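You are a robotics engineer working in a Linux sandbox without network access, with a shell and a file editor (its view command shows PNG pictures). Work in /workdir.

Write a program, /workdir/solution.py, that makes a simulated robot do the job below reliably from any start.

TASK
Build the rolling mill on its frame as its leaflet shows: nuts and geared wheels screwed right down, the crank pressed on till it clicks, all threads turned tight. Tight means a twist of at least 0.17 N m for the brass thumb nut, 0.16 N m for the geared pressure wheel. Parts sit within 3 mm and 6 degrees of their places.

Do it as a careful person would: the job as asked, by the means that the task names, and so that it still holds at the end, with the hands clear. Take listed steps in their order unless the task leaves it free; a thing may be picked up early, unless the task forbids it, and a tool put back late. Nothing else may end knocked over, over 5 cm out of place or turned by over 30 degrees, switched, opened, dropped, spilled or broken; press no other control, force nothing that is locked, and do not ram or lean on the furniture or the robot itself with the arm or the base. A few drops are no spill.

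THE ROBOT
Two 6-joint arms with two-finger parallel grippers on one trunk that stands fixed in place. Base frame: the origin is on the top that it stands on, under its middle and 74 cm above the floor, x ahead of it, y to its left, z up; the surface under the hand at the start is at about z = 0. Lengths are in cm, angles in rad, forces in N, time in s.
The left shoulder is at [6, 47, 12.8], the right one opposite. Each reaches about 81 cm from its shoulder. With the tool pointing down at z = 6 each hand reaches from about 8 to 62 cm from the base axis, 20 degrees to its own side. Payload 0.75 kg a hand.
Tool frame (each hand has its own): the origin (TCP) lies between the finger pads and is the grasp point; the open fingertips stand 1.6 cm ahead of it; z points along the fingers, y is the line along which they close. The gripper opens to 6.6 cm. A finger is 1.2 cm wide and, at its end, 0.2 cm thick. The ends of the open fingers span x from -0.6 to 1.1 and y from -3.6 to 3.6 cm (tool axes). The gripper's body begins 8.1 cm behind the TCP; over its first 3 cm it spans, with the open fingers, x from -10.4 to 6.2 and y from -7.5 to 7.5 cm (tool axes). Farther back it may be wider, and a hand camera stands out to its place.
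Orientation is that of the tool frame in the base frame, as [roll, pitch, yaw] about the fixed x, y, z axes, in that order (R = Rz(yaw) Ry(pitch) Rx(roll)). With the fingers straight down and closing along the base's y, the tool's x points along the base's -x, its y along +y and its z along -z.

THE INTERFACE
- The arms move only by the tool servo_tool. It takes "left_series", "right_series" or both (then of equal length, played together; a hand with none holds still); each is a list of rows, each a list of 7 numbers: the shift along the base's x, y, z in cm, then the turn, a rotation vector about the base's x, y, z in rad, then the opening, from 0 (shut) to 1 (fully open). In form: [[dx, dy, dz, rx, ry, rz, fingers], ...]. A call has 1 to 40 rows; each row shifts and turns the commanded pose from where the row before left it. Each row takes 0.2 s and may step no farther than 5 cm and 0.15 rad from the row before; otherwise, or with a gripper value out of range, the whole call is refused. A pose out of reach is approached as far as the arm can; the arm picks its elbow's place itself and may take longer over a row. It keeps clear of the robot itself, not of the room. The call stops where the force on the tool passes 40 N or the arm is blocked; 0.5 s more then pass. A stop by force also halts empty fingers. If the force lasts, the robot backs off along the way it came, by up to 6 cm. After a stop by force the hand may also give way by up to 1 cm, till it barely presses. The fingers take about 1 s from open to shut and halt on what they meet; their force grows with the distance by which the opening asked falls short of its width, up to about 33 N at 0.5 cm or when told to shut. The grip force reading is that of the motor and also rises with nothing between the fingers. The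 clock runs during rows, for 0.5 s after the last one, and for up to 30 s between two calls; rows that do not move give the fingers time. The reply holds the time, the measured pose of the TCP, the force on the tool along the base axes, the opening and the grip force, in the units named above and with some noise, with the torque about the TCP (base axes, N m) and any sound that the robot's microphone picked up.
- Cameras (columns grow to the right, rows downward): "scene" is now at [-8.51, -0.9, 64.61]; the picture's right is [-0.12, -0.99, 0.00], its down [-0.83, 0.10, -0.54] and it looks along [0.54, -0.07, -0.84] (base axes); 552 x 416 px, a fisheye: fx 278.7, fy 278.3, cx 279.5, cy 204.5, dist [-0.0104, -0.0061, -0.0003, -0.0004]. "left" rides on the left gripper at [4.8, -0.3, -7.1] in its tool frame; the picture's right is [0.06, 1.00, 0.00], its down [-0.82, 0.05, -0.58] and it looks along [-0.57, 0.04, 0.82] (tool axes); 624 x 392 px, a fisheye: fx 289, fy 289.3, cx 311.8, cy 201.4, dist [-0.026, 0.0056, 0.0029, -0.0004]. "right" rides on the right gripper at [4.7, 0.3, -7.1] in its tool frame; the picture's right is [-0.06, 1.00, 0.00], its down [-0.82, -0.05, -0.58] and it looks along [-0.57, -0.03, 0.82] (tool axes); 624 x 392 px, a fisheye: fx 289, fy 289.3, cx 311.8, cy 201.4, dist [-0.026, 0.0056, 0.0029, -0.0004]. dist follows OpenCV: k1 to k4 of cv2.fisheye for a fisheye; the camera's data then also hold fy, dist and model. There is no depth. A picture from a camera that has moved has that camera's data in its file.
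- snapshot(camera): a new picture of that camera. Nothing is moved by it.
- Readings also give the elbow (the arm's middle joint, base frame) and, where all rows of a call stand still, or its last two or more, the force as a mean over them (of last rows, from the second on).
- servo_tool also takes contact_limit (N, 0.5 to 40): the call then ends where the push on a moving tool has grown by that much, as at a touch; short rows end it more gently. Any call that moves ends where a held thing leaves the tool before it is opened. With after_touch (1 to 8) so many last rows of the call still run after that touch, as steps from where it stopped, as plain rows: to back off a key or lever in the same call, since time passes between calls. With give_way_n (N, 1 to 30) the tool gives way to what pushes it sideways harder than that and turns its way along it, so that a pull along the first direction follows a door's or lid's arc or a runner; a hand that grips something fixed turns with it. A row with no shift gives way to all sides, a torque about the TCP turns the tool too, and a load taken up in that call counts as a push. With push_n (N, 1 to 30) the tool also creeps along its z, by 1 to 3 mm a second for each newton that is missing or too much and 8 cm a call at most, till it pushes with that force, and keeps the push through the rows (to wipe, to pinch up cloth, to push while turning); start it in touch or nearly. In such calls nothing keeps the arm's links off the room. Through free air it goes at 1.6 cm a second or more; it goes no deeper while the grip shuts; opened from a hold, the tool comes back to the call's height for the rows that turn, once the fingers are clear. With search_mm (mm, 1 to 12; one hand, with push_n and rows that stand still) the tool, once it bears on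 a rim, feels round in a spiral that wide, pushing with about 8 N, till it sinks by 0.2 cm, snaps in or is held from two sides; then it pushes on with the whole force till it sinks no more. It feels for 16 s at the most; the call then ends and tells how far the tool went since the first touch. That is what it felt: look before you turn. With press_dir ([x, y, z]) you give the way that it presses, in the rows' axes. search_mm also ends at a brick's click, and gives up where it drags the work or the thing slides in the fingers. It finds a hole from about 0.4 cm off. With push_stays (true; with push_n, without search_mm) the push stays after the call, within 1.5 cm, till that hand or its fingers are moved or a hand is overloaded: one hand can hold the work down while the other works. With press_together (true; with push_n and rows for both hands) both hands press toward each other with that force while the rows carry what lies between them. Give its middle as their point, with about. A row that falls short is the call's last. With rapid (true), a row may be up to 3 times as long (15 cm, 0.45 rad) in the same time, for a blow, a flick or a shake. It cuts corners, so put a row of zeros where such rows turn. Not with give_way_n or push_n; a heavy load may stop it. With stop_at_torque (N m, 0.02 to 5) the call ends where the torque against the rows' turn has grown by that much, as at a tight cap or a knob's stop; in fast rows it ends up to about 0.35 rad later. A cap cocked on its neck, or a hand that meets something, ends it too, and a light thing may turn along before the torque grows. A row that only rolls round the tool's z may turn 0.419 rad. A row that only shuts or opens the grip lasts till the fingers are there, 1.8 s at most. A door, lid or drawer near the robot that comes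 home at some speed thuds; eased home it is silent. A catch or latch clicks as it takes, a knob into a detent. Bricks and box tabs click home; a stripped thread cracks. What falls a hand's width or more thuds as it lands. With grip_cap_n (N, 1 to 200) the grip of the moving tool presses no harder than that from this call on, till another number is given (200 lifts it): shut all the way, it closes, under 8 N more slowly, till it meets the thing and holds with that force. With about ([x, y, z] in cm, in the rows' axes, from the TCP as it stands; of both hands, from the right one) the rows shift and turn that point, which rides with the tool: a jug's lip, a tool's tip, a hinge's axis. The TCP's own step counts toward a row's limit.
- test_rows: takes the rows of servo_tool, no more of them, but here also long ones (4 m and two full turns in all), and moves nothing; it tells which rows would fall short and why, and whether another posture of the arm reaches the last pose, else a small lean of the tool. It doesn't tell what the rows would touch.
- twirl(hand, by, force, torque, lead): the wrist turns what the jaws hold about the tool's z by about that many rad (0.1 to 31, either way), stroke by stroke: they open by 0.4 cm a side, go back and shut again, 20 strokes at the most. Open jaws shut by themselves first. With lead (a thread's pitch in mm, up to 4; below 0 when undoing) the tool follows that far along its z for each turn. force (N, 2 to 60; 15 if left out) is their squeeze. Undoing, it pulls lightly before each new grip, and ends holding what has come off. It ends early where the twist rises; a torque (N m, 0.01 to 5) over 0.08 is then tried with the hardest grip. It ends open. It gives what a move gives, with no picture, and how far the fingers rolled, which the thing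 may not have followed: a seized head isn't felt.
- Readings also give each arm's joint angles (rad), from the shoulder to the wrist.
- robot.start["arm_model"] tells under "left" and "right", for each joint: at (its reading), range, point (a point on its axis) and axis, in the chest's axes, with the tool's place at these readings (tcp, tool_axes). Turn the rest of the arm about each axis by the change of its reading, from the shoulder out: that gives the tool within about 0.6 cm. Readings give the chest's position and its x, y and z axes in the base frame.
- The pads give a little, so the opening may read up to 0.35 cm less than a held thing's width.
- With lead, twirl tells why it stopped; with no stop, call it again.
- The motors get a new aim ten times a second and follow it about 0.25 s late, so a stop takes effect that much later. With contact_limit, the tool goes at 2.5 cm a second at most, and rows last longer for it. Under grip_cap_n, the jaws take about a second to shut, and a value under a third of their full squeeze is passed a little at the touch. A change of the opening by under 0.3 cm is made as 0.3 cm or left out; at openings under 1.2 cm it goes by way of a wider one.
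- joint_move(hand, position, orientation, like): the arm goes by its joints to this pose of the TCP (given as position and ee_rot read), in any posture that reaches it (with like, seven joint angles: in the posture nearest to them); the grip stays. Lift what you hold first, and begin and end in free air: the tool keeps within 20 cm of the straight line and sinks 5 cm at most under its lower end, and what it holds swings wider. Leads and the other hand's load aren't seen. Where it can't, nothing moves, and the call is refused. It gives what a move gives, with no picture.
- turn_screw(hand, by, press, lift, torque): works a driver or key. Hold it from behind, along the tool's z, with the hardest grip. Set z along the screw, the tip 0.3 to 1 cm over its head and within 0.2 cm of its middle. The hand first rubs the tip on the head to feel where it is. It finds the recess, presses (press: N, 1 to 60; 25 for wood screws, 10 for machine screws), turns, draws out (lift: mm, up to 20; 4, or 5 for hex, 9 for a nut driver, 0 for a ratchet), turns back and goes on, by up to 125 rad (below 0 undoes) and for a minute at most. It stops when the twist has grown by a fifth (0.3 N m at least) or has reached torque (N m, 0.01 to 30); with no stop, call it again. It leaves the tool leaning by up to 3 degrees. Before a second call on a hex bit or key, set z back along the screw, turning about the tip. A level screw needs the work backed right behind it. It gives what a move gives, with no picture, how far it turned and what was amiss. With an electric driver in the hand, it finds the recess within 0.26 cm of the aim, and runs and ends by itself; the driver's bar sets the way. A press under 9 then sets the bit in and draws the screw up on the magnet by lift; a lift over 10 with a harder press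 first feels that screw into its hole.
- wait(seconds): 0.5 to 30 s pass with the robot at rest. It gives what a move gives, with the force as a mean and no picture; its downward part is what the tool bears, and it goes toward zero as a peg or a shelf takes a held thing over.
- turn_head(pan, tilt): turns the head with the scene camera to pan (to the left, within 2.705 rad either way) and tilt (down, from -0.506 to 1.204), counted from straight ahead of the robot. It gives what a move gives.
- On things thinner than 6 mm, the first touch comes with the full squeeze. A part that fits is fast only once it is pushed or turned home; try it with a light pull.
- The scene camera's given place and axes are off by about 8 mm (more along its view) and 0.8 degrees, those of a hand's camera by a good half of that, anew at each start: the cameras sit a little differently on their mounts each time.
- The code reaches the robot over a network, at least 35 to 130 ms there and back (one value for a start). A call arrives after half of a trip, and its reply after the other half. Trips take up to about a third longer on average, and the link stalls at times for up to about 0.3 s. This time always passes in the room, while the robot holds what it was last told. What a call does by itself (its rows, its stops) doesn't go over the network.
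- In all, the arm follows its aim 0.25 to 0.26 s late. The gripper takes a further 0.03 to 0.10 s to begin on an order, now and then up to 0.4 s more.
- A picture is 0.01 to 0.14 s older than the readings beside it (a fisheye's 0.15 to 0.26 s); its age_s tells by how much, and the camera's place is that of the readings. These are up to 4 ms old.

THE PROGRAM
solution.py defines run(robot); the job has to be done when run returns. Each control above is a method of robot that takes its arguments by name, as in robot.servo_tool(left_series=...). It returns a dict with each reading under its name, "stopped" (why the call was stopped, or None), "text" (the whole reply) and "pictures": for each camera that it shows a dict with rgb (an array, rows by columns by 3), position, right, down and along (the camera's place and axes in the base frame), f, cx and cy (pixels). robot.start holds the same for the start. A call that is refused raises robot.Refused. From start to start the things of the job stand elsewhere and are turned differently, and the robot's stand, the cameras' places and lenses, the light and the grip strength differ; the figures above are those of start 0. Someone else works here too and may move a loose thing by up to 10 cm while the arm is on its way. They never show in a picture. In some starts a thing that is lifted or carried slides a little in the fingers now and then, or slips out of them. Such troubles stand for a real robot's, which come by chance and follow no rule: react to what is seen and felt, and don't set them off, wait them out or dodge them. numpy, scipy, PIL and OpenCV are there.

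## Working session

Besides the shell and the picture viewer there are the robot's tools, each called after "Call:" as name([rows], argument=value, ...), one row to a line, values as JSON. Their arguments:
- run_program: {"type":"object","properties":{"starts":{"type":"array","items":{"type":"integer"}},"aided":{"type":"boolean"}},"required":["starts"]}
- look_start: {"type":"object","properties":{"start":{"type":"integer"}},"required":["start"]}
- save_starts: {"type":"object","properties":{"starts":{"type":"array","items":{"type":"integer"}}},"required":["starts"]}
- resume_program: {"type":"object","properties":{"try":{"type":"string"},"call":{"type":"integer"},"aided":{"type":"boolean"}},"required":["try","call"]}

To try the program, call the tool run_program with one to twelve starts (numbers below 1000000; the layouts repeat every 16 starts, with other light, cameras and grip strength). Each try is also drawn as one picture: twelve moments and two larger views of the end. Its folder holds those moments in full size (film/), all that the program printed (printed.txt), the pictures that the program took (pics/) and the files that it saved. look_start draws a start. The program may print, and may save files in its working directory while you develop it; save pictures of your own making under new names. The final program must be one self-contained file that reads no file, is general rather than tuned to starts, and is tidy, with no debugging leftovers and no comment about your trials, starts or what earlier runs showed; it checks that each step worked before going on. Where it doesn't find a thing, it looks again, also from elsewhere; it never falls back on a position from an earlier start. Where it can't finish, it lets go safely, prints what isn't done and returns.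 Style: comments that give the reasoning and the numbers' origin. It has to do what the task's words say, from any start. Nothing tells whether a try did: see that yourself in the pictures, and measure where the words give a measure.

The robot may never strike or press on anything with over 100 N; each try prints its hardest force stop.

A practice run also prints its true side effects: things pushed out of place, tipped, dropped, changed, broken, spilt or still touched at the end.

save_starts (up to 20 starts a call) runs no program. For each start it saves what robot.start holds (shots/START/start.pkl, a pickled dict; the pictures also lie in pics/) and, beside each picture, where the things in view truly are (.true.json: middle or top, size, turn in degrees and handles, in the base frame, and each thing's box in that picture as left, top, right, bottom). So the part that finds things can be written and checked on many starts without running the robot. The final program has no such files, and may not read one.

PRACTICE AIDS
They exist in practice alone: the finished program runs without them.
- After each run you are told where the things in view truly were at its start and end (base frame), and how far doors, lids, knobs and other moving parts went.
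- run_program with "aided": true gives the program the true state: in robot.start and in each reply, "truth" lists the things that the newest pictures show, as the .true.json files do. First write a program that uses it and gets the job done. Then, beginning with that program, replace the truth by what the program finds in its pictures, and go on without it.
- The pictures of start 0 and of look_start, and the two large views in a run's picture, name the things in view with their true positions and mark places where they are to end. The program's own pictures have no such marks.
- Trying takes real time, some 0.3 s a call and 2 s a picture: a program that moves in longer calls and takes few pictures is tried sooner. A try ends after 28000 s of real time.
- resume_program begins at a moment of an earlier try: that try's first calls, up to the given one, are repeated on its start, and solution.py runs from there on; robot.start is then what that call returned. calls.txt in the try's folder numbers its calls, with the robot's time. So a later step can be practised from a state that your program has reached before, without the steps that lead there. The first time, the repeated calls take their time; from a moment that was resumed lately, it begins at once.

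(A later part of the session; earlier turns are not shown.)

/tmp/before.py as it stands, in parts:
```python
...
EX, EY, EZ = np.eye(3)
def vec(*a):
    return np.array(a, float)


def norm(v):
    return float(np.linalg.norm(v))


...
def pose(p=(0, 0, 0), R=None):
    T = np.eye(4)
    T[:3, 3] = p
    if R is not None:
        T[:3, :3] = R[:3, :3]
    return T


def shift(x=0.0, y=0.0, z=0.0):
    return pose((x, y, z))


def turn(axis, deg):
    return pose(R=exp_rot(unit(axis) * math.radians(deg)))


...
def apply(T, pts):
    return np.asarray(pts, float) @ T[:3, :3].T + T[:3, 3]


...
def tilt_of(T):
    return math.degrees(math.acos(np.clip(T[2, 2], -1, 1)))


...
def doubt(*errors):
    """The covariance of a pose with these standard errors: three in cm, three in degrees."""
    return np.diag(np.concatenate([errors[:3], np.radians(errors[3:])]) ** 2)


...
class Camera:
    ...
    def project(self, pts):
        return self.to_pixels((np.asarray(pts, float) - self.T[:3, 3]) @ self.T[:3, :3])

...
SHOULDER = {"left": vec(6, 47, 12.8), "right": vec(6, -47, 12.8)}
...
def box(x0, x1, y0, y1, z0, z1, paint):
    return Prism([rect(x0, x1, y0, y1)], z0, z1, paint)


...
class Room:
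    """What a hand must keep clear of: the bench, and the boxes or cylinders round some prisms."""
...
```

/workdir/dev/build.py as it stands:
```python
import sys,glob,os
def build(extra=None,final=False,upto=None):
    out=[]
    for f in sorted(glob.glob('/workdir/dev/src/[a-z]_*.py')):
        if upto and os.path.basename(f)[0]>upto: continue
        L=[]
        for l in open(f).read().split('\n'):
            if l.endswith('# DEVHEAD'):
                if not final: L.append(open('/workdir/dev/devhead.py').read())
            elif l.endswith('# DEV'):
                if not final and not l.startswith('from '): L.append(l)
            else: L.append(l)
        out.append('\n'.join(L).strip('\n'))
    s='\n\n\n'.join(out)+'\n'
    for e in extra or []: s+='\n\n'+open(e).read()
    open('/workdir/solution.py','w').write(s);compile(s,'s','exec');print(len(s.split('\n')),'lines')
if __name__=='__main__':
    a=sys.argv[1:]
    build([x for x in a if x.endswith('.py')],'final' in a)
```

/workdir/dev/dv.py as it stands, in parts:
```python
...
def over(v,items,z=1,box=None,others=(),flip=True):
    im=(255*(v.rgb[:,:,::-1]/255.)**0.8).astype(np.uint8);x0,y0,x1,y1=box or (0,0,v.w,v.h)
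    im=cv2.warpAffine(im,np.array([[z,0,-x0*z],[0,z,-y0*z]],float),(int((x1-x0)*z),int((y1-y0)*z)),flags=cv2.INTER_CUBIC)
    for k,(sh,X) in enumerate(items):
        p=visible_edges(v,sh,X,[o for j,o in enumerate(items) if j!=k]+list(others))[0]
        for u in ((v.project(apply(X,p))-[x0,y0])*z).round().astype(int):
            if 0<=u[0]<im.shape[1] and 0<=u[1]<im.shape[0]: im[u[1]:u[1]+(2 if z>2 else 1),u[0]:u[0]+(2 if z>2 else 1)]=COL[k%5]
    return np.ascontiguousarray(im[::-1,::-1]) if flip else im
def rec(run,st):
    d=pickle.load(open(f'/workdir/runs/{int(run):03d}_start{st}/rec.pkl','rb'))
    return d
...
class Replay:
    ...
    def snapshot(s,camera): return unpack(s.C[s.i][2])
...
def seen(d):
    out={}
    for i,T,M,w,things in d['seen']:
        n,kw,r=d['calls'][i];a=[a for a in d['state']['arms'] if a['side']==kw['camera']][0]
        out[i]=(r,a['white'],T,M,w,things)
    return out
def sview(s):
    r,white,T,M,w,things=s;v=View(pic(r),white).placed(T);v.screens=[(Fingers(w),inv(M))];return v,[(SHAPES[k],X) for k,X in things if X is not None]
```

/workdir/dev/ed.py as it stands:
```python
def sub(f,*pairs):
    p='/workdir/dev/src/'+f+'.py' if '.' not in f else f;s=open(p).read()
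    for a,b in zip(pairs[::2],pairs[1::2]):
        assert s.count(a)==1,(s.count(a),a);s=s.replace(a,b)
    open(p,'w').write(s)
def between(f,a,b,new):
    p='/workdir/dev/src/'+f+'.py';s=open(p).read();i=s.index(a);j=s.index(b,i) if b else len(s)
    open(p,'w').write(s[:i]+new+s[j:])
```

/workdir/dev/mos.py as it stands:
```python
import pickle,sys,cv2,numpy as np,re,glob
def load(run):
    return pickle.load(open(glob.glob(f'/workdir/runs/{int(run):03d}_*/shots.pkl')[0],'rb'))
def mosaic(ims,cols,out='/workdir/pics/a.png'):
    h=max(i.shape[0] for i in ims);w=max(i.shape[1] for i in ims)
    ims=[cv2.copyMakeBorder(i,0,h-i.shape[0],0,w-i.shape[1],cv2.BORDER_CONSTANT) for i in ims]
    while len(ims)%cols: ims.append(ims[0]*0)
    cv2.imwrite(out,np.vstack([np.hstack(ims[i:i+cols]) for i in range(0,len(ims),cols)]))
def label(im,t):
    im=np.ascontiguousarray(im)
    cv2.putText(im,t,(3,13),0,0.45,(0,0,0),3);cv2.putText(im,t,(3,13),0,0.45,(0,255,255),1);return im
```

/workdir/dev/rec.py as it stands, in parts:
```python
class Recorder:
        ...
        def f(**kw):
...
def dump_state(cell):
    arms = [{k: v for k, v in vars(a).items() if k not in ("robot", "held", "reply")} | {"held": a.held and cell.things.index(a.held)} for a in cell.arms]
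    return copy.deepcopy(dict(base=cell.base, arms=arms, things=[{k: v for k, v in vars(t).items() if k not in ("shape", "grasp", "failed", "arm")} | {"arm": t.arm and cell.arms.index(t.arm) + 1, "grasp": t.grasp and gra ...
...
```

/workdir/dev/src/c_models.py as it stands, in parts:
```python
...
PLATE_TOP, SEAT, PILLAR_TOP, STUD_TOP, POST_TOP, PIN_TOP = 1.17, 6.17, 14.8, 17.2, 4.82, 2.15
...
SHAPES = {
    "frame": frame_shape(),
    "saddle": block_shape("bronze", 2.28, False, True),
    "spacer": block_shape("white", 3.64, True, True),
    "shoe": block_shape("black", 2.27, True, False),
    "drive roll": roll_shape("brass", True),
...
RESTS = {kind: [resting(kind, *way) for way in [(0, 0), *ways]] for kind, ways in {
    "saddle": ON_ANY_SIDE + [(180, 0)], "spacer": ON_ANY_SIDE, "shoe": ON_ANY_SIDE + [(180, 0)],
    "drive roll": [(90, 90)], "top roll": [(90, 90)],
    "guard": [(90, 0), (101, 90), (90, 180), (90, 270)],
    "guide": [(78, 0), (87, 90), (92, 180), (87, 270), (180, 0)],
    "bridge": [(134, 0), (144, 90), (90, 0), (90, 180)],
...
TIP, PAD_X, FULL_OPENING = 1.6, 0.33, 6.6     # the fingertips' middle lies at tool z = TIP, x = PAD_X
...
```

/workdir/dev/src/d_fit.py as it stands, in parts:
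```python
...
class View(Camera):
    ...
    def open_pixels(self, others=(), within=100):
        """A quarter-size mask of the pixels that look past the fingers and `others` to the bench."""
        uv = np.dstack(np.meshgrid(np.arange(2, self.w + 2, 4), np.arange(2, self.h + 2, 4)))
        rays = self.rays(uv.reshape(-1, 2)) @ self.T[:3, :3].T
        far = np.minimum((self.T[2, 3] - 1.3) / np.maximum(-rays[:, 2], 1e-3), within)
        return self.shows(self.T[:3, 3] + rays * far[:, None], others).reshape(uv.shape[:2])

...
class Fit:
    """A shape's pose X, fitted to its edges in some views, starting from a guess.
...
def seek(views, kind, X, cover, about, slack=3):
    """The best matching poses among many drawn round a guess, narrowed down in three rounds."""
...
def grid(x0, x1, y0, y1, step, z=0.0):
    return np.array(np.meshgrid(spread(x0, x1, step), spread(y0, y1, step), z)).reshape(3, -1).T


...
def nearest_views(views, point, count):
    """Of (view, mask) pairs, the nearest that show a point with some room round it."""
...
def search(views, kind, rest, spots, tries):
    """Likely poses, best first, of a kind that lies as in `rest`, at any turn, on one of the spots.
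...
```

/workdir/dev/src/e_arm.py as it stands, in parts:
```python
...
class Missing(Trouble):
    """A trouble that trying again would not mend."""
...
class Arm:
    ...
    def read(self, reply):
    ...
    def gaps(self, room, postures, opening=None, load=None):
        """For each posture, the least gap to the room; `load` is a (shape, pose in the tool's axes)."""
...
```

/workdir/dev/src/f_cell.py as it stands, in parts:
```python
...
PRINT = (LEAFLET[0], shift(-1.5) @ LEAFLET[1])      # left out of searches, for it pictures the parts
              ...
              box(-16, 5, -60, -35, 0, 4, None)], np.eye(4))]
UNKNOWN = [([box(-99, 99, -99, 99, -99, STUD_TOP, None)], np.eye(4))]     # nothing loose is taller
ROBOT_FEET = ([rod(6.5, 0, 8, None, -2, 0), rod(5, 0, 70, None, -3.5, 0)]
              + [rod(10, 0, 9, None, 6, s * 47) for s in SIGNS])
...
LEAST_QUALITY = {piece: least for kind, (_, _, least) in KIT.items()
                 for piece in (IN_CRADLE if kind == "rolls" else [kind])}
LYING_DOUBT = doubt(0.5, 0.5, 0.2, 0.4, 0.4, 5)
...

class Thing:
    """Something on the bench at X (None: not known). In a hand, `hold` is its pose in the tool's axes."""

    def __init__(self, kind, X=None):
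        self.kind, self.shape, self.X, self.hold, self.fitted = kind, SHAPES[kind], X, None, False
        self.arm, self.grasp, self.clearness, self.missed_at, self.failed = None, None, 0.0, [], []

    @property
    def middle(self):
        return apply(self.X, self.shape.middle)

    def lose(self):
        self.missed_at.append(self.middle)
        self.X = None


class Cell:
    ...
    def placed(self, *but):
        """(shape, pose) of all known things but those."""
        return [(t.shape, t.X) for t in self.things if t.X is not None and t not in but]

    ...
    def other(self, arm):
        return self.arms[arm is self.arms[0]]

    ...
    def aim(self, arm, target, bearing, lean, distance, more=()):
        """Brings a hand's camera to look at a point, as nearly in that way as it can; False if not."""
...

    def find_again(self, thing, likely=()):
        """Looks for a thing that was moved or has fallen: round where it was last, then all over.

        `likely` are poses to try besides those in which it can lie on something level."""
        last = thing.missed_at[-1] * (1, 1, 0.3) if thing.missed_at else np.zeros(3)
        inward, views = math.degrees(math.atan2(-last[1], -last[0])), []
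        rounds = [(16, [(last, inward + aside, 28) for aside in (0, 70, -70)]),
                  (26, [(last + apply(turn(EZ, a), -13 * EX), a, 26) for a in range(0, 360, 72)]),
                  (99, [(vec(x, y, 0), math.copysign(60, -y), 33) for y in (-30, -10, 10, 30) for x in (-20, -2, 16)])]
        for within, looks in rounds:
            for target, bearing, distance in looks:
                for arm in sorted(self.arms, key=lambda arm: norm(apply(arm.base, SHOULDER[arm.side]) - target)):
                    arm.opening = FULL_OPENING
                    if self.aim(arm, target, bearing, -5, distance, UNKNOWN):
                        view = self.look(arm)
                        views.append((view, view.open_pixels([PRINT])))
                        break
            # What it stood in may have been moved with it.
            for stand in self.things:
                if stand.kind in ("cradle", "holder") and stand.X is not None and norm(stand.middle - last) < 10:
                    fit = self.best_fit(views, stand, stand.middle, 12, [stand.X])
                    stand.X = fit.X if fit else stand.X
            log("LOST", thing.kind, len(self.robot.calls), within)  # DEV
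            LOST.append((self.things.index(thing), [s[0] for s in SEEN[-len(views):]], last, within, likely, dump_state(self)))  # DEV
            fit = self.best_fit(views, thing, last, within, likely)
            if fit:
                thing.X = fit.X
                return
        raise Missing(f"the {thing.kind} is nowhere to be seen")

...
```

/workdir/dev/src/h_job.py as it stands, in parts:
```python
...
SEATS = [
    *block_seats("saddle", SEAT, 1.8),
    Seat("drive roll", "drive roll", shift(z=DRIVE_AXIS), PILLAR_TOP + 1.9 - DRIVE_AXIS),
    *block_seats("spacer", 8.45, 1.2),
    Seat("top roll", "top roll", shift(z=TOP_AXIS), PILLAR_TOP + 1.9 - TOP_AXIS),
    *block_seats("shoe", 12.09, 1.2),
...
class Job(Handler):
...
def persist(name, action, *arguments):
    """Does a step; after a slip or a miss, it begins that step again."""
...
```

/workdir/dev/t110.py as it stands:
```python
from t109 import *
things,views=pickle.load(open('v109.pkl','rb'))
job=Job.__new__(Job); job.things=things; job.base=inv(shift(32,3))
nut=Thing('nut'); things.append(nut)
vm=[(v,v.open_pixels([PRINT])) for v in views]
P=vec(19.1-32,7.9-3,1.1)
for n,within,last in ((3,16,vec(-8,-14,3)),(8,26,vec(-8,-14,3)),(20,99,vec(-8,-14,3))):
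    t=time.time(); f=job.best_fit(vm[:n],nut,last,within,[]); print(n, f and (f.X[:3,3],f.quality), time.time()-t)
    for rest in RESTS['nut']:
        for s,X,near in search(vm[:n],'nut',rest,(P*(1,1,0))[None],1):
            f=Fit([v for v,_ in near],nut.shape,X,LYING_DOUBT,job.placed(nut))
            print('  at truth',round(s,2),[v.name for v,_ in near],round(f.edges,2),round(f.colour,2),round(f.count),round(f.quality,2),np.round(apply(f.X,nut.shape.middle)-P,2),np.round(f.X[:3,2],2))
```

```bash
cd /workdir/dev; cp -r src src_bak_032; python - <<'E'
s=open('src/f_cell.py').read()
i=s.index('    def find_again(self, thing, likely=()):')
new='''    def view_of(self, target, bearing, distance, more):
        """A list with one (view, mask) pair of a point, from the nearer hand; empty if none can look there."""
        for arm in sorted(self.arms, key=lambda arm: norm(apply(arm.base, SHOULDER[arm.side]) - target)):
            arm.opening = FULL_OPENING
            if self.aim(arm, target, bearing, -5, distance, more):
                view = self.look(arm)
                return [(view, view.open_pixels([PRINT]))]
        return []

    def find_again(self, thing, likely=()):
        """Looks for a thing that was moved or has fallen: round where it was last, then all over.

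        `likely` are poses to try besides those in which it can lie on something level."""
        last, views, checked = thing.missed_at[-1] * (1, 1, 0.3) if thing.missed_at else np.zeros(3), [], []
        rounds = [(16, [(last, toward_frame(last) + aside, 28) for aside in (0, 70, -70)]),
                  (26, [(last + apply(turn(EZ, a), -13 * EX), a, 26) for a in range(0, 360, 72)]),
                  (99, [(vec(x, y, 0), math.copysign(60, -y), 33) for y in (-30, -10, 10, 30) for x in (-20, -2, 16)])]
        for within, looks in rounds:
            for look in looks:
                views += self.view_of(*look, UNKNOWN)
            # What it stood in may have been moved with it.
            for stand in self.things:
                if stand.kind in ("cradle", "holder") and stand.X is not None and norm(stand.middle - last) < 10:
                    fit = surest(self.candidates(views, stand, stand.middle, 12, [stand.X]))
                    stand.X = fit.X if fit else stand.X
            log("LOST", thing.kind, len(self.robot.calls), within)  # DEV
            LOST.append((self.things.index(thing), [s[0] for s in SEEN[-len(views):]], last, within, likely, dump_state(self)))  # DEV
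            fits = self.candidates(views, thing, last, within, likely)
            fit = surest(fits) or self.look_closer(thing, fits, checked, len(checked) + 2 + within // 25)
            if fit:
                thing.X = fit.X
                return
        raise Missing(f"the {thing.kind} is nowhere to be seen")

    def look_closer(self, thing, fits, checked, most):
        """From afar a small thing fits poorly, so the likeliest places get a close look, from two sides."""
        size = 2 * thing.shape.radius
        for fit in sorted(fits, key=fits.get, reverse=True):
            place, views = apply(fit.X, thing.shape.middle), []
            if fits[fit] > 0.35 and len(checked) < most and all(norm(place - other) > 3 for other in checked):
                checked.append(place)
                for aside in (0, 70):
                    views += self.view_of(place, toward_frame(place) + aside, 13 + size, all_below(size))
                    log("CLOSE", place, fits[fit], len(views))  # DEV
                    if found := surest(self.candidates(views, thing, place, 2, [fit.X])):
                        return found
        return None

    def candidates(self, views, thing, middle, within, likely):
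        """Fits of a thing in any way of lying, on the bench or on other things, with how sure each is."""
        kind, shape, room, others = thing.kind, thing.shape, self.room(thing), self.placed(thing)

        def is_buried(X):
            return (room.gaps(apply(X, shape.skin - 0.3 * shape.skin_normal)) < -0.1).mean() > 0.3

        def sureness(fit):
            """1 just does for a find. It is less where little shows, or where a close look has missed it."""
            misses = sum(norm(apply(fit.X, shape.middle) - place) < 2 for place in thing.missed_at)
            return fit.quality / LEAST_QUALITY[kind] * min(fit.count / 130, 1) * 0.85 ** misses

        spots = grid(-40, 34, -46, 50, 0.6)
        spots = spots[np.linalg.norm((spots - middle)[:, :2], axis=1) < within]
        tops, things = spots.copy(), Room([(other.prisms, X) for other, X in others])
        for z in np.arange(0.3, 21, 0.5):
            tops[things.gaps(spots + z * EZ) < 0, 2] = z + 0.25
        spots = np.vstack([spots[tops[:, 2] < (3.2 if kind == "wheel" else 0.1)], tops[tops[:, 2] > 0]])
        guesses = sorted((guess for rest in RESTS[kind] for guess in search(views, kind, rest, spots, 6 + within // 4)
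                          if not is_buried(guess[1])), key=lambda guess: -guess[0])[:6 + within // 12]
        fits = []
        for _, X, near in guesses + [(0, X, nearest_views(views, X[:3, 3], 3)) for X in likely]:
            pictures, about = [view for view, _ in near], X @ pose(shape.middle)
            if near:
                # It may also lean on something. That has to fit better, as it has more freedom.
                cover = doubt(0.3, 0.3, 0.3, 12, 0.1 if "roll" in kind else 12, 12)
                leaning = seek(near[:3], kind, X, cover, about, 2)[0]
                fits += [(1, Fit(pictures, shape, X, LYING_DOUBT, others)),
                         (0.87, Fit(pictures, shape, leaning, cover / 4, others, about))]
        log("  fits", *(f"{w * sureness(f):.2f}({f.X[0, 3]:.0f},{f.X[1, 3]:.0f},{f.X[2, 3]:.0f} t{tilt_of(f.X):.0f} n{f.count:.0f})" for w, f in sorted(fits, key=lambda p: -p[0] * sureness(p[1]))[:7]))  # DEV
        return {fit: weight * sureness(fit) for weight, fit in fits if not is_buried(fit.X)}
'''
s=s[:i]+new
s=s.replace('''UNKNOWN = [([box(-99, 99, -99, 99, -99, STUD_TOP, None)], np.eye(4))]     # nothing loose is taller
''','')
s=s.replace('''

class Thing:''','''

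def all_below(height):
    """Room to keep out of while something of that height may stand anywhere."""
    return [([box(-99, 99, -99, 99, -99, height, None)], np.eye(4))]


UNKNOWN = all_below(STUD_TOP)       # nothing loose is taller


def toward_frame(point):
    """The bearing from a point to the frame: a look that way shows both."""
    return math.degrees(math.atan2(-point[1], -point[0]))


def surest(fits):
    """Of fits with their sureness, the best that counts as a find; one that shows few edges comes cheap."""
    return max((fit for fit in fits if fits[fit] > 1), key=lambda fit: fits[fit] * math.sqrt(fit.count), default=None)


class Thing:''',1)
open('src/f_cell.py','w').write(s)
E
grep -n "best_fit" src/*.py; sed -i 's/f=job.best_fit(vm\[:n\],nut,last,within,\[\])/f=surest(job.candidates(vm[:n],nut,last,within,[]))/; /for rest in RESTS/,$d' t110.py; echo "print(job.candidates([],nut,P,2,[shift(1,2)]))" >> t110.py; echo "print(job.candidates(vm[:2],nut,vec(-60,0,0),2,[shift(1,2)]))" >> t110.py; python t110.py 2>&1 | tail; sed -n '/^    def go/,/^    def park/p' src/f_cell.py; cat mk.py | cut -c1-200; cat x_job.py | cut -c1-200
```

```text
          ~~~~~~~~~~~~~~^^^^^^^^^^^^^^^^^^^^^^^^^^^^^^^^^^^^^^^^
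  File "/workdir/dev/src/f_cell.py", line 332, in candidates
    tops[things.gaps(spots + z * EZ) < 0, 2] = z + 0.25
         ~~~~~~~~~~~^^^^^^^^^^^^^^^^
  File "/workdir/dev/src/b_shape.py", line 196, in gaps
    near = np.flatnonzero(((hi.max(0) > self.lo) & (lo.min(0) < self.hi)).all(1))
                            ~~~~~~^^^
    return umr_maximum(a, axis, None, out, keepdims, initial, where)
ValueError: zero-size array to reduction operation maximum which has no identity
    def go(self, arm, goal, more=()):
        """Takes an arm to a posture through free air, with the other arm out of the way."""
        if not np.array_equal(goal, self.rest_posture(arm)):
            self.park(self.other(arm), more)
        self.parked.discard(arm)
        room = self.room(arm.held, beside=self.other(arm), more=more)
        for pace in (1, 0.35):      # friction alone can pass for a force of 40 N on a stretched arm
            way = self.find_way(arm, room, goal, 0.25) or self.find_way(arm, room, goal, 0.05)
            if not way:
                raise Trouble(f"the {arm.side} arm has no clear way")
            stopped = arm.follow(arm.paced(way, pace))["stopped"]
            if not stopped:
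                return
        raise Trouble(f"the {arm.side} arm was {stopped}")

    @staticmethod
    def find_way(arm, room, goal, slope):
        """The corners of a short, clear way. Near its ends, the gap need only grow by `slope`."""
        ends, load = np.array([arm.q, goal]), arm.held and (arm.held.shape, arm.held.hold)
        end_gaps, end_places = arm.gaps(room, ends, load=load), forward(arm.side, ends)[:, :3, 3]

        def are_clear(postures):
            way = np.linalg.norm(forward(arm.side, postures)[:, None, :3, 3] - end_places, axis=2)
            return arm.gaps(room, postures, load=load) > np.minimum((end_gaps + slope * way).min(1), TRAVEL_GAP) - 0.2

        @functools.cache
        def is_open(i, j):
            count = 3 + int(np.abs((nodes[j] - nodes[i]) * (45, 45, 35, 20, 20, 10)).max() / 1.5)
            postures = np.linspace(nodes[i], nodes[j], count)
            return are_clear(postures[1::5]).all() and are_clear(postures).all()

        vias = [arm.raised(q, up, aside) for q in (*ends, ends.mean(0)) for up in (4, 9, 15, 22)
                for aside in ((0, 0), (7, 0), (-7, 0), (0, 7), (0, -7))]
        vias = np.array([q for q in [*vias, *(arm.raised(ends.mean(0), 12) + 0.3 * SCATTER[:40])]
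                         if arm.slack(q) > -0.1])
        nodes = np.vstack([ends, vias[are_clear(vias)]])
        lengths = np.linalg.norm((nodes[:, None] - nodes) * (3, 3, 2, 1.5, 1.5, 1), axis=2) + 0.25
        while True:     # only the legs of the way that is shortest so far are checked
            before, way = dijkstra(lengths, indices=0, return_predecessors=True)[1], [1]
            if before[1] < 0:
                return None
            while way[0]:
                way.insert(0, int(before[way[0]]))
            blocked = next((leg for leg in zip(way, way[1:]) if not is_open(*sorted(leg))), None)
            if blocked is None:
                log("go", arm.side, slope, len(way), is_open.cache_info().currsize, arm.tool(goal)[:3, 3])  # DEV
                return list(nodes[way[1:]])
            lengths[blocked] = lengths[blocked[::-1]] = math.inf

    @staticmethod
    def rest_posture(arm):
        return inverse(arm.side, shift(26, 38 * arm.sign, 33) @ turn(EZ, -50 * arm.sign) @ turn(EY, -8) @ DOWN)

    def park(self, arm, more=()):
# mk.py FIRST LAST [run start mark]
import sys,pickle,base64,glob
from build import build
a=sys.argv[1:];state=None
if len(a)>2:
    d=pickle.load(open(glob.glob(f'/workdir/runs/{int(a[2]):03d}_*start{a[3]}/rec.pkl')[0],'rb'));m=d['marks'][a[4]];print('resume at call',m[0]);state=base64.b64encode(pickle.dumps(m)).decode()
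open('/tmp/cfg.py','w').write(f"FIRST, LAST, STATE = {a[0]}, {a[1]}, {state!r}\n")
build(['rec.py','/tmp/cfg.py','x_job.py'])
real_run = run
def run(robot):
    import traceback, base64, gc
    robot = Recorder(robot); job = None
    try:
        if STATE:
            robot.offset, d = pickle.loads(base64.b64decode(STATE)); job = load_state(Job, robot, d)
            for a in job.arms: a.reply = robot.start
            for t in job.things:
                if t.fitted: t.X = min((X for s in SEATS if s.kind == t.kind for X in s.poses), key=lambda X: norm(X[:3, 3] - t.X[:3, 3]) + angle_between(X, t.X) / 100)
        else:
            job = Job(robot); persist("survey", job.survey)
        for seat in SEATS[FIRST:LAST]:
            persist(seat.name, job.fit, seat)
        robot.mark("end", job)
        if LAST == 17: job.leave(SEATS[0]); print("The mill is built.")
    except Exception as e:
        log(traceback.format_exc()); print("FAILED", repr(e)[:200])
    finally:
        robot.save(seen=SEEN, lost=LOST, state=job and dump_state(job))
```

```bash
cd /workdir/dev; python - <<'E'
from ed import sub
sub('src/f_cell.py','''        spots = spots[np.linalg.norm((spots - middle)[:, :2], axis=1) < within]
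''','''        distances = np.linalg.norm((spots - middle)[:, :2], axis=1)
        spots = spots[distances < distances.min() + within]
''','''self.candidates(views, thing, place, 2, [fit.X])''','''self.candidates(views, thing, place, math.ceil(size / 2), [fit.X])''')
sub('x_job.py','''        else:
            job = Job(robot); persist''','''        else:
            if FIRST:
                robot.start = {**robot.start, "pictures": {c: robot.snapshot(camera=c)["pictures"][c] for c in ("scene", "left", "right")}}
            job = Job(robot)
            for s in SEATS[:FIRST]:
                t = next(t for t in job.things if t.kind == s.kind and not t.fitted); t.X, t.fitted = s.X, True
            if FIRST: next(t for t in job.things if t.kind == SEATS[FIRST].kind and not t.fitted).missed_at.append(vec(-8, -14, 10))
            persist''')
E
python t110.py 2>&1 | tail -12; cat rec.py | cut -c1-200 | head -24; sed -n 498,508p ../runs/032_start109/calls.txt
```

```text
  fits 0.31(-7,-1,11 t90 n210) 0.26(-7,-1,11 t90 n178) 0.23(-7,-1,11 t78 n167) 0.21(-7,-1,11 t76 n160) 0.18(-3,-1,11 t90 n36) 0.18(-7,-1,2 t90 n92) 0.16(-3,-1,11 t90 n35)
3 None 2.041011333465576
  fits 0.72(-12,5,1 t90 n204) 0.72(-12,5,1 t90 n200) 0.62(-12,5,1 t90 n206) 0.62(-13,5,0 t0 n208) 0.61(-12,5,1 t91 n202) 0.54(-13,5,2 t166 n264) 0.48(-13,5,0 t6 n199)
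8 None 3.045214891433716
  fits 0.81(-12,5,1 t90 n212) 0.67(-12,5,1 t90 n206) 0.65(-1,49,-0 t0 n179) 0.63(-1,49,1 t180 n200) 0.62(-14,5,1 t90 n220) 0.57(-1,34,1 t90 n196) 0.54(-0,33,0 t0 n219)
20 None 6.517939329147339
  fits
{}
  fits 0.14(-39,6,2 t180 n122) 0.11(-39,6,-0 t0 n104) 0.11(-39,6,2 t148 n80) 0.10(-38,4,1 t90 n104) 0.09(-39,11,1 t149 n46) 0.09(-38,4,1 t90 n98) 0.09(-38,10,1 t180 n64)
{<d_fit.Fit object at 0x7f7f8d68fd80>: np.float64(0.09905485823748156), <d_fit.Fit object at 0x7f7f8d68fe30>: np.float64(0.05981566967605252), <d_fit.Fit object at 0x7f7f8d68fee0>: np.float64(0.14294060726938126), <d_fit.Fit object at 0x7f7f8d68fc20>: np.float64(0.10859314035424347), <d_fit.Fit object at 0x7f7f8d68fcd0>: np.float64(0.09121253074946103), <d_fit.Fit object at 0x7f7f8d68fac0>: np.float64(0.05087648547351612), <d_fit.Fit object at 0x7f7f8d68fa10>: np.float64(0.09072388539966814), <d_fit.Fit object at 0x7f7f8d68f960>: np.float64(0.09279423399520918), <d_fit.Fit object at 0x7f7f8d68f8b0>: np.float64(0.11298466532634276), <d_fit.Fit object at 0x7f7f8d68f750>: np.float64(0.08519640918860892), <d_fit.Fit object at 0x7f7f8d68f800>: np.float64(0.035269939264289264), <d_fit.Fit object at 0x7f7f8d68f5f0>: np.float64(0.037101944649541065)}
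class Recorder:
    """DEV: records all calls."""
    def __init__(s, robot):
        s.r = robot; s.start = robot.start; s.Refused = robot.Refused; s.calls = [("start", {}, s.pack(robot.start))]; s.t0 = time.time(); s.c0 = time.process_time(); s.t = 0; s.np = 0; s.marks = {}; 
    def pack(s, r):
        r = dict(r); r["pictures"] = {c: {**p, "rgb": cv2.imencode(".png", p["rgb"])[1]} for c, p in r.get("pictures", {}).items()}; return r
    def __getattr__(s, name):
        def f(**kw):
            try: r = getattr(s.r, name)(**kw)
            except s.Refused as e:
                log("REFUSED", name, e); raise
            s.calls.append((name, kw, s.pack(r))); s.t = r.get("time_s", s.t)
            if name == "snapshot": s.np += 1; log(f"#{len(s.calls)-1} snap {kw['camera']} t={s.t}")
            else:
                extra = [l for l in r["text"].split("\n") if l and not l.startswith(("left_", "right_", "chest", "head pan", "time_s", "left joints", "right joints", "stops so far"))]
                if extra or r["stopped"]: log(f"#{len(s.calls)-1} {name} t={s.t}", r["stopped"], "|", " / ".join(extra))
            return r
        return f
    def mark(s, name, cell):
        s.marks[name] = (len(s.calls) - 1 + s.offset, dump_state(cell))
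    def save(s, **more):
        pickle.dump(dict(calls=s.calls, marks=s.marks, **more), open("rec.pkl", "wb")); open("log.txt", "w").write("\n".join(LOG) + "\n")
        print(f"sim {s.t} real {time.time()-s.t0:.0f} cpu {time.process_time()-s.c0:.0f} calls {len(s.calls)} pics {s.np} at {time.strftime('%H:%M:%S')}")
def dump_state(cell):
498 814.5 s servo_tool
499 816.3 s servo_tool
500 816.5 s snapshot
501 819.0 s servo_tool
502 821.1 s servo_tool
503 821.2 s snapshot
504 824.8 s servo_tool
505 824.9 s snapshot
506 830.5 s servo_tool
507 830.6 s snapshot
508 834.6 s servo_tool
```

```bash
cd /workdir/dev; python - <<'E'
from ed import sub
sub('x_job.py','''            persist("survey", job.survey)
''','''            persist("survey", job.survey)
            for t in job.things:
                if t.missed_at: t.X = None
''')
E
grep -n "offset" rec.py | head -3; python mk.py 12 17
```

```text
4:        s.r = robot; s.start = robot.start; s.Refused = robot.Refused; s.calls = [("start", {}, s.pack(robot.start))]; s.t0 = time.time(); s.c0 = time.process_time(); s.t = 0; s.np = 0; s.marks = {}; s.offset = 0
20:        s.marks[name] = (len(s.calls) - 1 + s.offset, dump_state(cell))
2362 lines
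```

Call:
resume_program(try="032_start109", call=502)

```text
start 109: the program ran to its end; ended at 841 s after 15 calls; force stops 0; side effects: none; picture: runs/033_start109/film.png
truly, at the start (base frame, cm): bronze bearing saddle middle [5.5, 10.4, 1.2], turned 56.0 degrees; bronze bearing saddle middle [47.9, 2.7, 1.2], turned 90.0 degrees; long drive roll middle [27.4, 29.1, 2.8], turned 27.0 degrees; white bearing spacer middle [48.2, 25.6, 1.8], turned 178.0 degrees; white bearing spacer middle [12.2, 12.5, 1.8], turned 165.0 degrees; short top roll middle [32.8, 33.0, 2.8], turned 27.0 degrees; black bearing shoe middle [43.8, 16.2, 1.2], turned -93.0 degrees; black bearing shoe middle [20.1, 6.9, 1.2], turned 130.0 degrees; mill bridge middle [30.6, -18.4, 2.4], turned -88.0 degrees; pinion tee handle middle [47.3, -18.6, 6.5], turned 93.0 degrees; gear guard middle [8.3, -12.4, 6.7], turned 130.0 degrees; feed guide middle [17.9, -11.2, 4.8], turned 81.0 degrees; brass thumb nut middle [18.8, -2.0, 0.7], turned 145.0 degrees; geared pressure wheel middle [39.7, -11.4, 3.0], turned -20.0 degrees; brass thumb nut middle [19.3, -22.5, 0.7], turned 122.0 degrees; geared pressure wheel middle [51.4, -28.3, 3.0], turned -30.0 degrees
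truly, at the end (base frame, cm): bronze bearing saddle middle [32.0, -1.1, 7.4], turned 90.0 degrees; long drive roll middle [32.0, 2.8, 8.5], turned 0.0 degrees; white bearing spacer middle [32.0, -1.1, 10.3], turned -90.0 degrees; short top roll middle [32.0, 3.7, 12.1], turned 0.0 degrees; black bearing shoe middle [32.0, -1.1, 13.3], turned -90.0 degrees; black bearing shoe middle [32.0, 7.1, 13.3], turned -90.0 degrees; mill bridge middle [32.0, 3.0, 17.4], turned -90.0 degrees; pinion tee handle middle [47.3, -18.6, 6.5], turned 93.0 degrees; gear guard middle [32.0, 10.7, 7.9], turned -90.0 degrees; feed guide middle [27.3, 3.0, 6.0], turned -90.0 degrees; brass thumb nut middle [29.3, 7.1, 16.9], turned -177.0 degrees; geared pressure wheel middle [39.7, -11.4, 3.0], turned -20.0 degrees; brass thumb nut middle [19.1, 7.9, 1.1], turned -98.0 degrees; geared pressure wheel middle [51.4, -28.3, 3.0], turned -30.0 degrees; mill crank middle [39.7, -26.2, 2.9], turned -85.0 degrees; small acrylic sign middle [28.7, -43.5, 3.5], turned -90.0 degrees
FAILED Missing("the mill's frame is not to be seen")
sim 840.4 real 30 cpu 2 calls 16 pics 6 at 18:14:15
```

```bash
cd /workdir/dev; sed -n '/def see_frame/,/raise Missing/p' src/f_cell.py; python - <<'E'
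from ed import sub
sub('x_job.py','''            job = Job(robot)
''','''                Job.see_frame = lambda self: shift(32, 3)
            job = Job(robot)
''')
E
python mk.py 12 17
```

```text
    def see_frame(self):
        """The frame's pose in the robot's axes; if need be, seen with the hands aside and the head turned."""
        picture = self.robot.start["pictures"]["scene"]
        for pan in (None, 0.0, 0.35, -0.35):
            if pan is not None:
                for arm in self.arms:
                    arm.follow(arm.paced([self.rest_posture(arm)], 0.5))
                self.robot.turn_head(pan=pan, tilt=1.0)
                picture = self.robot.snapshot(camera="scene")["pictures"]["scene"]
            fit = find_frame(View(picture, bench_colour(picture["rgb"])))
            if fit:
                return flat(*fit.X[:2, 3], yaw_of(fit.X))
        raise Missing("the mill's frame is not to be seen")
2363 lines
```

Call:
resume_program(try="032_start109", call=502)

```text
start 109: the program ran to its end; ended at 1728 s after 458 calls; force stops 0; side effects: none; picture: runs/034_start109/film.png
truly, at the start (base frame, cm): bronze bearing saddle middle [5.5, 10.4, 1.2], turned 56.0 degrees; bronze bearing saddle middle [47.9, 2.7, 1.2], turned 90.0 degrees; long drive roll middle [27.4, 29.1, 2.8], turned 27.0 degrees; white bearing spacer middle [48.2, 25.6, 1.8], turned 178.0 degrees; white bearing spacer middle [12.2, 12.5, 1.8], turned 165.0 degrees; short top roll middle [32.8, 33.0, 2.8], turned 27.0 degrees; black bearing shoe middle [43.8, 16.2, 1.2], turned -93.0 degrees; black bearing shoe middle [20.1, 6.9, 1.2], turned 130.0 degrees; mill bridge middle [30.6, -18.4, 2.4], turned -88.0 degrees; pinion tee handle middle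 [47.3, -18.6, 6.5], turned 93.0 degrees; gear guard middle [8.3, -12.4, 6.7], turned 130.0 degrees; feed guide middle [17.9, -11.2, 4.8], turned 81.0 degrees; brass thumb nut middle [18.8, -2.0, 0.7], turned 145.0 degrees; geared pressure wheel middle [39.7, -11.4, 3.0], turned -20.0 degrees; brass thumb nut middle [19.3, -22.5, 0.7], turned 122.0 degrees; geared pressure wheel middle [51.4, -28.3, 3.0], turned -30.0 degrees
truly, at the end (base frame, cm): long drive roll middle [32.0, 3.0, 8.5], turned 0.0 degrees; white bearing spacer middle [32.0, -1.1, 10.3], turned -90.0 degrees; short top roll middle [32.0, 3.7, 12.1], turned 0.0 degrees; black bearing shoe middle [32.0, -1.2, 13.3], turned -90.0 degrees; mill bridge middle [32.0, 3.0, 17.4], turned -90.0 degrees; pinion tee handle middle [32.0, 3.1, 19.9], turned 96.0 degrees; gear guard middle [32.0, 10.7, 7.9], turned -90.0 degrees; feed guide middle [27.3, 3.0, 6.0], turned -90.0 degrees; brass thumb nut middle [29.3, 7.1, 16.9], turned -177.0 degrees; geared pressure wheel middle [32.0, 7.1, 17.5], turned 39.0 degrees; brass thumb nut middle [34.7, -1.1, 16.9], turned -103.0 degrees; geared pressure wheel middle [32.0, -1.1, 17.5], turned 69.0 degrees; mill crank middle [32.0, -5.3, 5.7], turned 1.0 degrees; small acrylic sign middle [28.7, -43.5, 3.5], turned -90.0 degrees; stepped plywood cheek middle [39.0, -40.5, 10.9], turned -90.0 degrees; blue painted spool middle [20.0, -39.3, 2.2], turned 90.0 degrees
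crank side nut: the nut is not where it was
crank side nut: the crank side nut has come off its thread
The mill is built.
sim 1728.2 real 1151 cpu 123 calls 459 pics 86 at 18:37:23
```

```bash
cd /workdir/dev; grep -v "^frame\|^go \|snap\|^held\|^find" ../runs/034_start109/log.txt | sed -n '/===== crank side nut/,/===== gear side wheel/p' | cut -c1-190 | sed 's/0\././g' | head -120
```

```text
===== crank side nut 0 949.50 48
LOST nut 55 16
  fits .41(7,-18,6 t44 n82) .31(6,-18,7 t47 n74) .28(7,-18,6 t36 n84) .28(8,-18,7 t139 n72) .27(7,-18,7 t90 n114) .25(7,-18,7 t90 n107) .18(7,-18,7 t180 n122)
CLOSE [  7.49 -18.24   6.64] .41 1
  fits .20(6,-17,7 t90 n96) .19(6,-17,7 t92 n104) .15(9,-15,8 t175 n114) .15(7,-18,7 t76 n88) .14(9,-15,7 t180 n108) .12(7,-16,6 t0 n82) .11(7,-18,7 t90 n98)
CLOSE [  7.49 -18.24   6.64] .41 2
  fits .22(10,-16,7 t90 n191) .18(10,-16,7 t87 n184) .17(9,-16,7 t86 n194) .16(8,-16,7 t90 n185) .13(7,-16,7 t180 n219) .12(7,-16,7 t174 n230) .09(7,-18,6 t58 n174)
LOST nut 70 26
  fits 1.02(-12,5,1 t90 n194) .99(-12,5,1 t90 n204) .91(-12,5,1 t91 n196) .89(-12,5,1 t92 n204) .50(-13,5,0 t0 n216) .48(-13,5,2 t180 n286) .43(13,-22,8 t90 n210)
plan crank side nut picks 52 ends 12 both 0
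fetch crank side nut left lean 56.28 [.  .  .6] [-12.18   4.82   .96] tilt 9.03 relay (array([-19.87,  -7.  ,   .  ]), .0)
  anew .75 1.28 .54 1.25 1.35 1.40
locate nut .14 .88 118.50 [-1.75  .39  .18] 167.08
TROUBLE the nut is not where it was
===== crank side nut 1 1022.80 71
LOST nut 78 16
  fits .88(-12,5,1 t90 n168) .84(-12,5,1 t90 n170) .72(-12,5,1 t90 n173) .69(-12,5,1 t87 n166) .50(-2,9,3 t90 n148) .50(-2,9,3 t87 n139) .49(-2,9,3 t90 n147)
CLOSE [-12.9    4.85   1.05] .88 1
  fits .73(-12,5,1 t90 n86) .69(-12,5,1 t90 n86) .68(-12,5,1 t90 n83) .64(-12,5,1 t89 n86) .61(-12,5,1 t90 n88) .61(-12,5,1 t86 n78) .43(-13,5,1 t150 n111)
CLOSE [-12.9    4.85   1.05] .88 2
  fits 1.27(-12,5,1 t90 n180) 1.27(-12,5,1 t90 n180) 1.25(-12,5,1 t90 n178) 1.12(-12,5,1 t90 n178) 1.08(-12,5,1 t90 n182) 1.06(-12,5,1 t90 n176) .47(-13,5,-0 t0 n162)
plan crank side nut picks 54 ends 12 both 0
fetch crank side nut left lean 45.00 [.   .   .95] [-12.22   4.77   1.02] tilt 9.00 relay (array([-19.87,  -7.  ,   .  ]), .0)
  anew 5.27 5.27 1.75 5.17 5.32 1.75
locate nut .55 .97 94.50 [ .05 -.01  .04] .21
locate nut .56 .98 105.50 [-.02  .01  .04] .16
pick error [ .01 -.04 -.04]
grip 2.02 2.27 33.10
lifted 3 [ .   -.22  2.9 ] [-.1, -.4, -3.4]
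steer [-.13 -.2  -.26  .11 -.08 -.01] [-1.0, -.3, 3.3] 2.02
steer [ .1   .09  .3  -.05 -.48  .13] [-1.4, 5.0, 3.1] 2.02
plan crank side nut picks 365 ends 12 both 11
fetch crank side nut right lean .00 [.  .  .9] [-19.87  -7.     .  ] tilt .00 relay False
  anew 3.64 3.66 3.42 1.14 .91 2.37
locate nut .55 .69 82.00 [ .12 -.25  .15] .10
locate nut .59 .71 94.00 [-.01 -.01  .02] .73
pick error [-.14  .04 -.09]
grip 2.16 2.27 33.00
lifted 3 [-.09 -.12  2.95] [-.3, -.3, -3.1]
steer [ .08  .05 -.19 -.6   1.34 -.29] [-2.1, -3.9, -.9] 2.16
offer [ .1   .08 -.17 -.45  1.14 -.25]
steer [ .01  .04 -.3  -.33  1.04 -.1 ] [3.1, 4.2, 1.3] 2.16
steer [ .04  .04 -.19 -.03  .15  .04] [.2, -1.3, 1.2] 2.16
steer [ .04  .04  .11 -.23  .52 -.19] [-2.6, -5.0, -2.9] 2.16
entered after 1
steer [ .04  .04  .26 -.08  .07 -.1 ] [-3.7, -8.5, -.5] 2.16
steer [-.05 -.01 -.9   .   -.17 -.11] [-6.3, -1.8, -1.7] 2.02
spun 1138.20 [ .03  .   -.01] 2.88 2.09 [-2.5, -6.5, -3.0] .07 []
spun 1156.50 [-.01 -.12  .34] 2.89 2.09 [-2.4, -3.8, .0] .02 []
spun 1174.70 [.08 .16 .3 ] 2.89 2.09 [3.7, 5.9, 6.7] .08 []
spun 119.40 [.08 .17 .48] 2.89 2.09 [-.5, -2.5, -.8] .07 []
spun 1206.20 [.04 .08 .71] 2.89 2.09 [2.0, 2.6, 1.2] .06 []
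TROUBLE the crank side nut has come off its thread
===== crank side nut 2 1222.60 171
LOST nut 178 16
  fits 1.79(3,-4,16 t0 n238) 1.79(3,-4,16 t0 n236) 1.58(3,-4,16 t0 n243) 1.57(3,-4,16 t1 n236) 1.56(3,-4,16 t0 n248) 1.20(3,-4,18 t180 n320) 1.05(3,-4,18 t179 n320)
spun 1263.30 [ .03  .13 -.02] 2.89 2.09 [-3.5, -5.5, .4] .10 []
#196 servo_tool t=1279.0 stopped in row 6 (right hand): the torque grew by the amount asked; the commanded pose is now the measured one | stopped in row 6 (right hand): the torque grew by th
spun 1279.00 [-.29  .47  .4 ] -1.13 2.09 [.5, .0, .1] -.16 []
tight 1289.70 [-.    .11  .64] -.46 2.09 [-4.5, -7.9, -.2] .03 []
tight 129.60 [.01 .11 .64] -.41 2.05 [.6, 1.3, 3.3] -.01 []
tight 1291.40 [.01 .12 .64] -.36 2.02 [1.3, 2.9, 2.6] .13 []
tight 1292.30 [.02 .13 .64] -.32 2.02 [5.1, 7.8, 5.9] .17 []
tight 1293.10 [.02 .12 .64] -.26 2.02 [2.3, 4.1, 2.4] .16 []
tight 1293.90 [.03 .12 .64] -.21 2.02 [5.0, 6.8, 6.7] .19 []
tight 1294.80 [.03 .11 .64] -.17 2.02 [3.7, 4.2, 3.1] .20 []
tight 1295.60 [.05 .1  .65] -.12 2.02 [-3.2, -6.7, -.6] .22 []
tight 1296.50 [.06 .1  .64] -.07 2.02 [-4.3, -7.9, .3] .22 []
tight 1297.30 [.07 .1  .64] -.01 2.02 [4.4, 5.6, 5.6] .33 []
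tight 1298.10 [.07 .09 .64] .03 2.02 [3.0, 3.5, 2.5] .30 []
tight 1299.00 [.07 .08 .64] .07 2.02 [-.8, -2.6, .0] .34 []
tight 1299.80 [.07 .07 .64] .12 2.05 [-.7, -3.0, -.2] .42 []
sits .03 .12 94.00 .51 .50 .16
===== gear side wheel 0 1305.60 223
```

```bash
cd /workdir/dev; cat > t111.py <<'E'
from dv import *
d=rec(34,109); S=seen(d)
ims=[]
for i in [k for k in S if 68<=k<=92]:
    v,items=sview(S[i]); p=vec(-12.9,4.9,1.1)
    u=v.project(p); far=norm(v.T[:3,3]-p); r=4*289/far
    print(i,far,u)
    im=over(v,[(SHAPES['nut'],shift(-12.2,4.8)@turn(EZ,172)@RESTS['nut'][1])],150/r,(u[0]-r,u[1]-r,u[0]+r,u[1]+r))[:299,:299]
    ims.append(label(im,str(i)))
mosaic(ims[:8],4)
a=[a for a in d['state']['arms'] if a['side']=='right'][0]
for i in range(143,171):
    n,kw,r=d['calls'][i]
    if n=='servo_tool':
        rows=np.array(kw['right_series']); print(i,len(rows),rows[:,:3].sum(0),np.array(r['right_position']),r['right_force'],r['right_gripper_width'],np.array(r['right_joint angles'])[[1,3,5,6]])
E
python t111.py 2>&1 | head -50; grep -n "def mosaic" -A6 mos.py | head -10
```

```text
69 30.742988547599985 [322.4   65.59]
71 13.63760232646253 [306.93 131.43]
73 32.81428628494939 [313.19 125.16]
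75 31.608895288636727 [314.72 128.34]
77 31.365571457563288 [312.36 128.66]
79 18.960785853819317 [312.66 123.82]
81 16.670451915338774 [316.   128.72]
84 14.35683247360793 [309.19 111.15]
86 11.800810743740083 [308.88 123.68]
91 12.296294172475408 [300.38 171.76]
143 1 [-0.25  0.08  0.4 ] [34.43 -0.75 18.4 ] [-4.5, -7.6, -3.2] 4.07 [ 0.73  0.6   1.78 -2.9 ]
144 1 [0. 0. 0.] [34.72 -0.71 18.19] [-0.1, -1.7, 0.7] 2.16 [ 0.73  0.6   1.76 -2.9 ]
145 15 [0. 0. 0.] [34.59 -0.68 18.15] [3.7, 5.9, 6.7] 2.09 [0.74 0.59 1.77 2.89]
146 1 [ 0.07  0.06 -0.14] [34.59 -0.69 18.15] [-4.1, -7.3, 0.3] 2.09 [0.74 0.59 1.77 2.89]
147 1 [0. 0. 0.] [34.53 -0.73 18.17] [-0.9, -1.8, 0.2] 4.07 [0.73 0.6  1.77 2.89]
148 5 [-0.03 -0.58  2.82] [34.5  -0.95 20.11] [1.3, 2.8, -0.1] 4.07 [0.7  0.6  1.77 2.89]
149 15 [0. 0. 0.] [34.61 -1.03 20.23] [-0.7, -1.2, -1.7] 4.07 [ 0.69  0.61  1.76 -2.88]
150 5 [-0.21  0.72 -2.64] [34.56 -0.71 18.58] [-4.3, -8.6, -3.5] 4.07 [ 0.72  0.61  1.77 -2.9 ]
151 1 [ 0.08 -0.21  0.52] [34.58 -0.67 18.68] [2.2, 2.6, 0.9] 4.07 [ 0.73  0.59  1.77 -2.9 ]
152 1 [0. 0. 0.] [34.76 -0.69 18.33] [6.6, 9.3, 4.7] 2.16 [ 0.72  0.61  1.75 -2.9 ]
153 15 [0. 0. 0.] [34.59 -0.68 18.34] [-0.5, -2.5, -0.8] 2.09 [0.73 0.6  1.77 2.89]
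154 1 [ 0.03  0.03 -0.24] [34.59 -0.68 18.34] [-0.3, -1.3, 0.0] 2.09 [0.73 0.6  1.77 2.89]
155 1 [0. 0. 0.] [34.58 -0.7  18.35] [-0.8, -0.7, -2.2] 4.07 [0.73 0.6  1.77 2.89]
156 5 [-0.03 -0.58  2.63] [34.36 -0.98 20.29] [2.2, 5.7, 1.0] 4.07 [0.68 0.63 1.75 2.89]
157 15 [0. 0. 0.] [34.22 -1.11 21.55] [-0.6, -0.5, -0.1] 4.07 [ 0.66  0.63  1.75 -2.89]
158 5 [ 0.13  0.51 -3.3 ] [34.52 -0.83 18.32] [-5.4, -8.7, -3.3] 4.07 [ 0.73  0.6   1.78 -2.9 ]
159 1 [-0.03 -0.03  0.75] [34.6  -0.66 18.61] [3.0, 6.9, 2.3] 4.07 [ 0.73  0.59  1.78 -2.9 ]
160 1 [0. 0. 0.] [34.71 -0.73 18.6 ] [6.0, 9.9, 6.0] 2.16 [ 0.73  0.6   1.77 -2.9 ]
161 15 [0. 0. 0.] [34.56 -0.77 18.56] [2.0, 2.6, 1.2] 2.09 [0.73 0.59 1.78 2.89]
162 1 [0.04 0.05 0.24] [34.56 -0.77 18.56] [-5.6, -10.0, -8.1] 2.09 [0.73 0.59 1.78 2.89]
163 1 [0. 0. 0.] [34.58 -0.7  18.98] [-4.7, -5.6, -3.6] 4.07 [0.73 0.57 1.79 2.89]
164 5 [-0.42 -0.22  2.42] [34.5  -0.92 20.63] [4.4, 8.0, 2.3] 4.07 [0.68 0.62 1.75 2.89]
165 15 [0. 0. 0.] [34.47 -0.96 20.79] [1.5, 1.3, -1.2] 4.07 [ 0.67  0.62  1.75 -2.89]
166 5 [ 0.46  0.3  -3.15] [34.59 -0.67 18.55] [-5.8, -10.1, -2.9] 4.07 [ 0.73  0.59  1.78 -2.9 ]
167 1 [0.   0.05 0.99] [34.68 -0.49 18.91] [0.0, 1.0, 0.3] 4.07 [ 0.73  0.57  1.78 -2.9 ]
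168 1 [0. 0. 0.] [34.86 -0.74 19.34] [-3.5, -6.2, -2.8] 0.0 [ 0.73  0.57  1.78 -2.9 ]
169 1 [ 0.26 -0.09  0.79] [34.96 -0.52 20.02] [1.8, 2.0, 0.9] 0.0 [ 0.73  0.55  1.78 -2.9 ]
170 1 [0. 0. 0.] [34.97 -0.66 20.03] [-3.6, -7.1, -3.1] 4.03 [ 0.73  0.55  1.79 -2.9 ]
4:def mosaic(ims,cols,out='/workdir/pics/a.png'):
5-    h=max(i.shape[0] for i in ims);w=max(i.shape[1] for i in ims)
6-    ims=[cv2.copyMakeBorder(i,0,h-i.shape[0],0,w-i.shape[1],cv2.BORDER_CONSTANT) for i in ims]
7-    while len(ims)%cols: ims.append(ims[0]*0)
8-    cv2.imwrite(out,np.vstack([np.hstack(ims[i:i+cols]) for i in range(0,len(ims),cols)]))
9-def label(im,t):
10-    im=np.ascontiguousarray(im)
```

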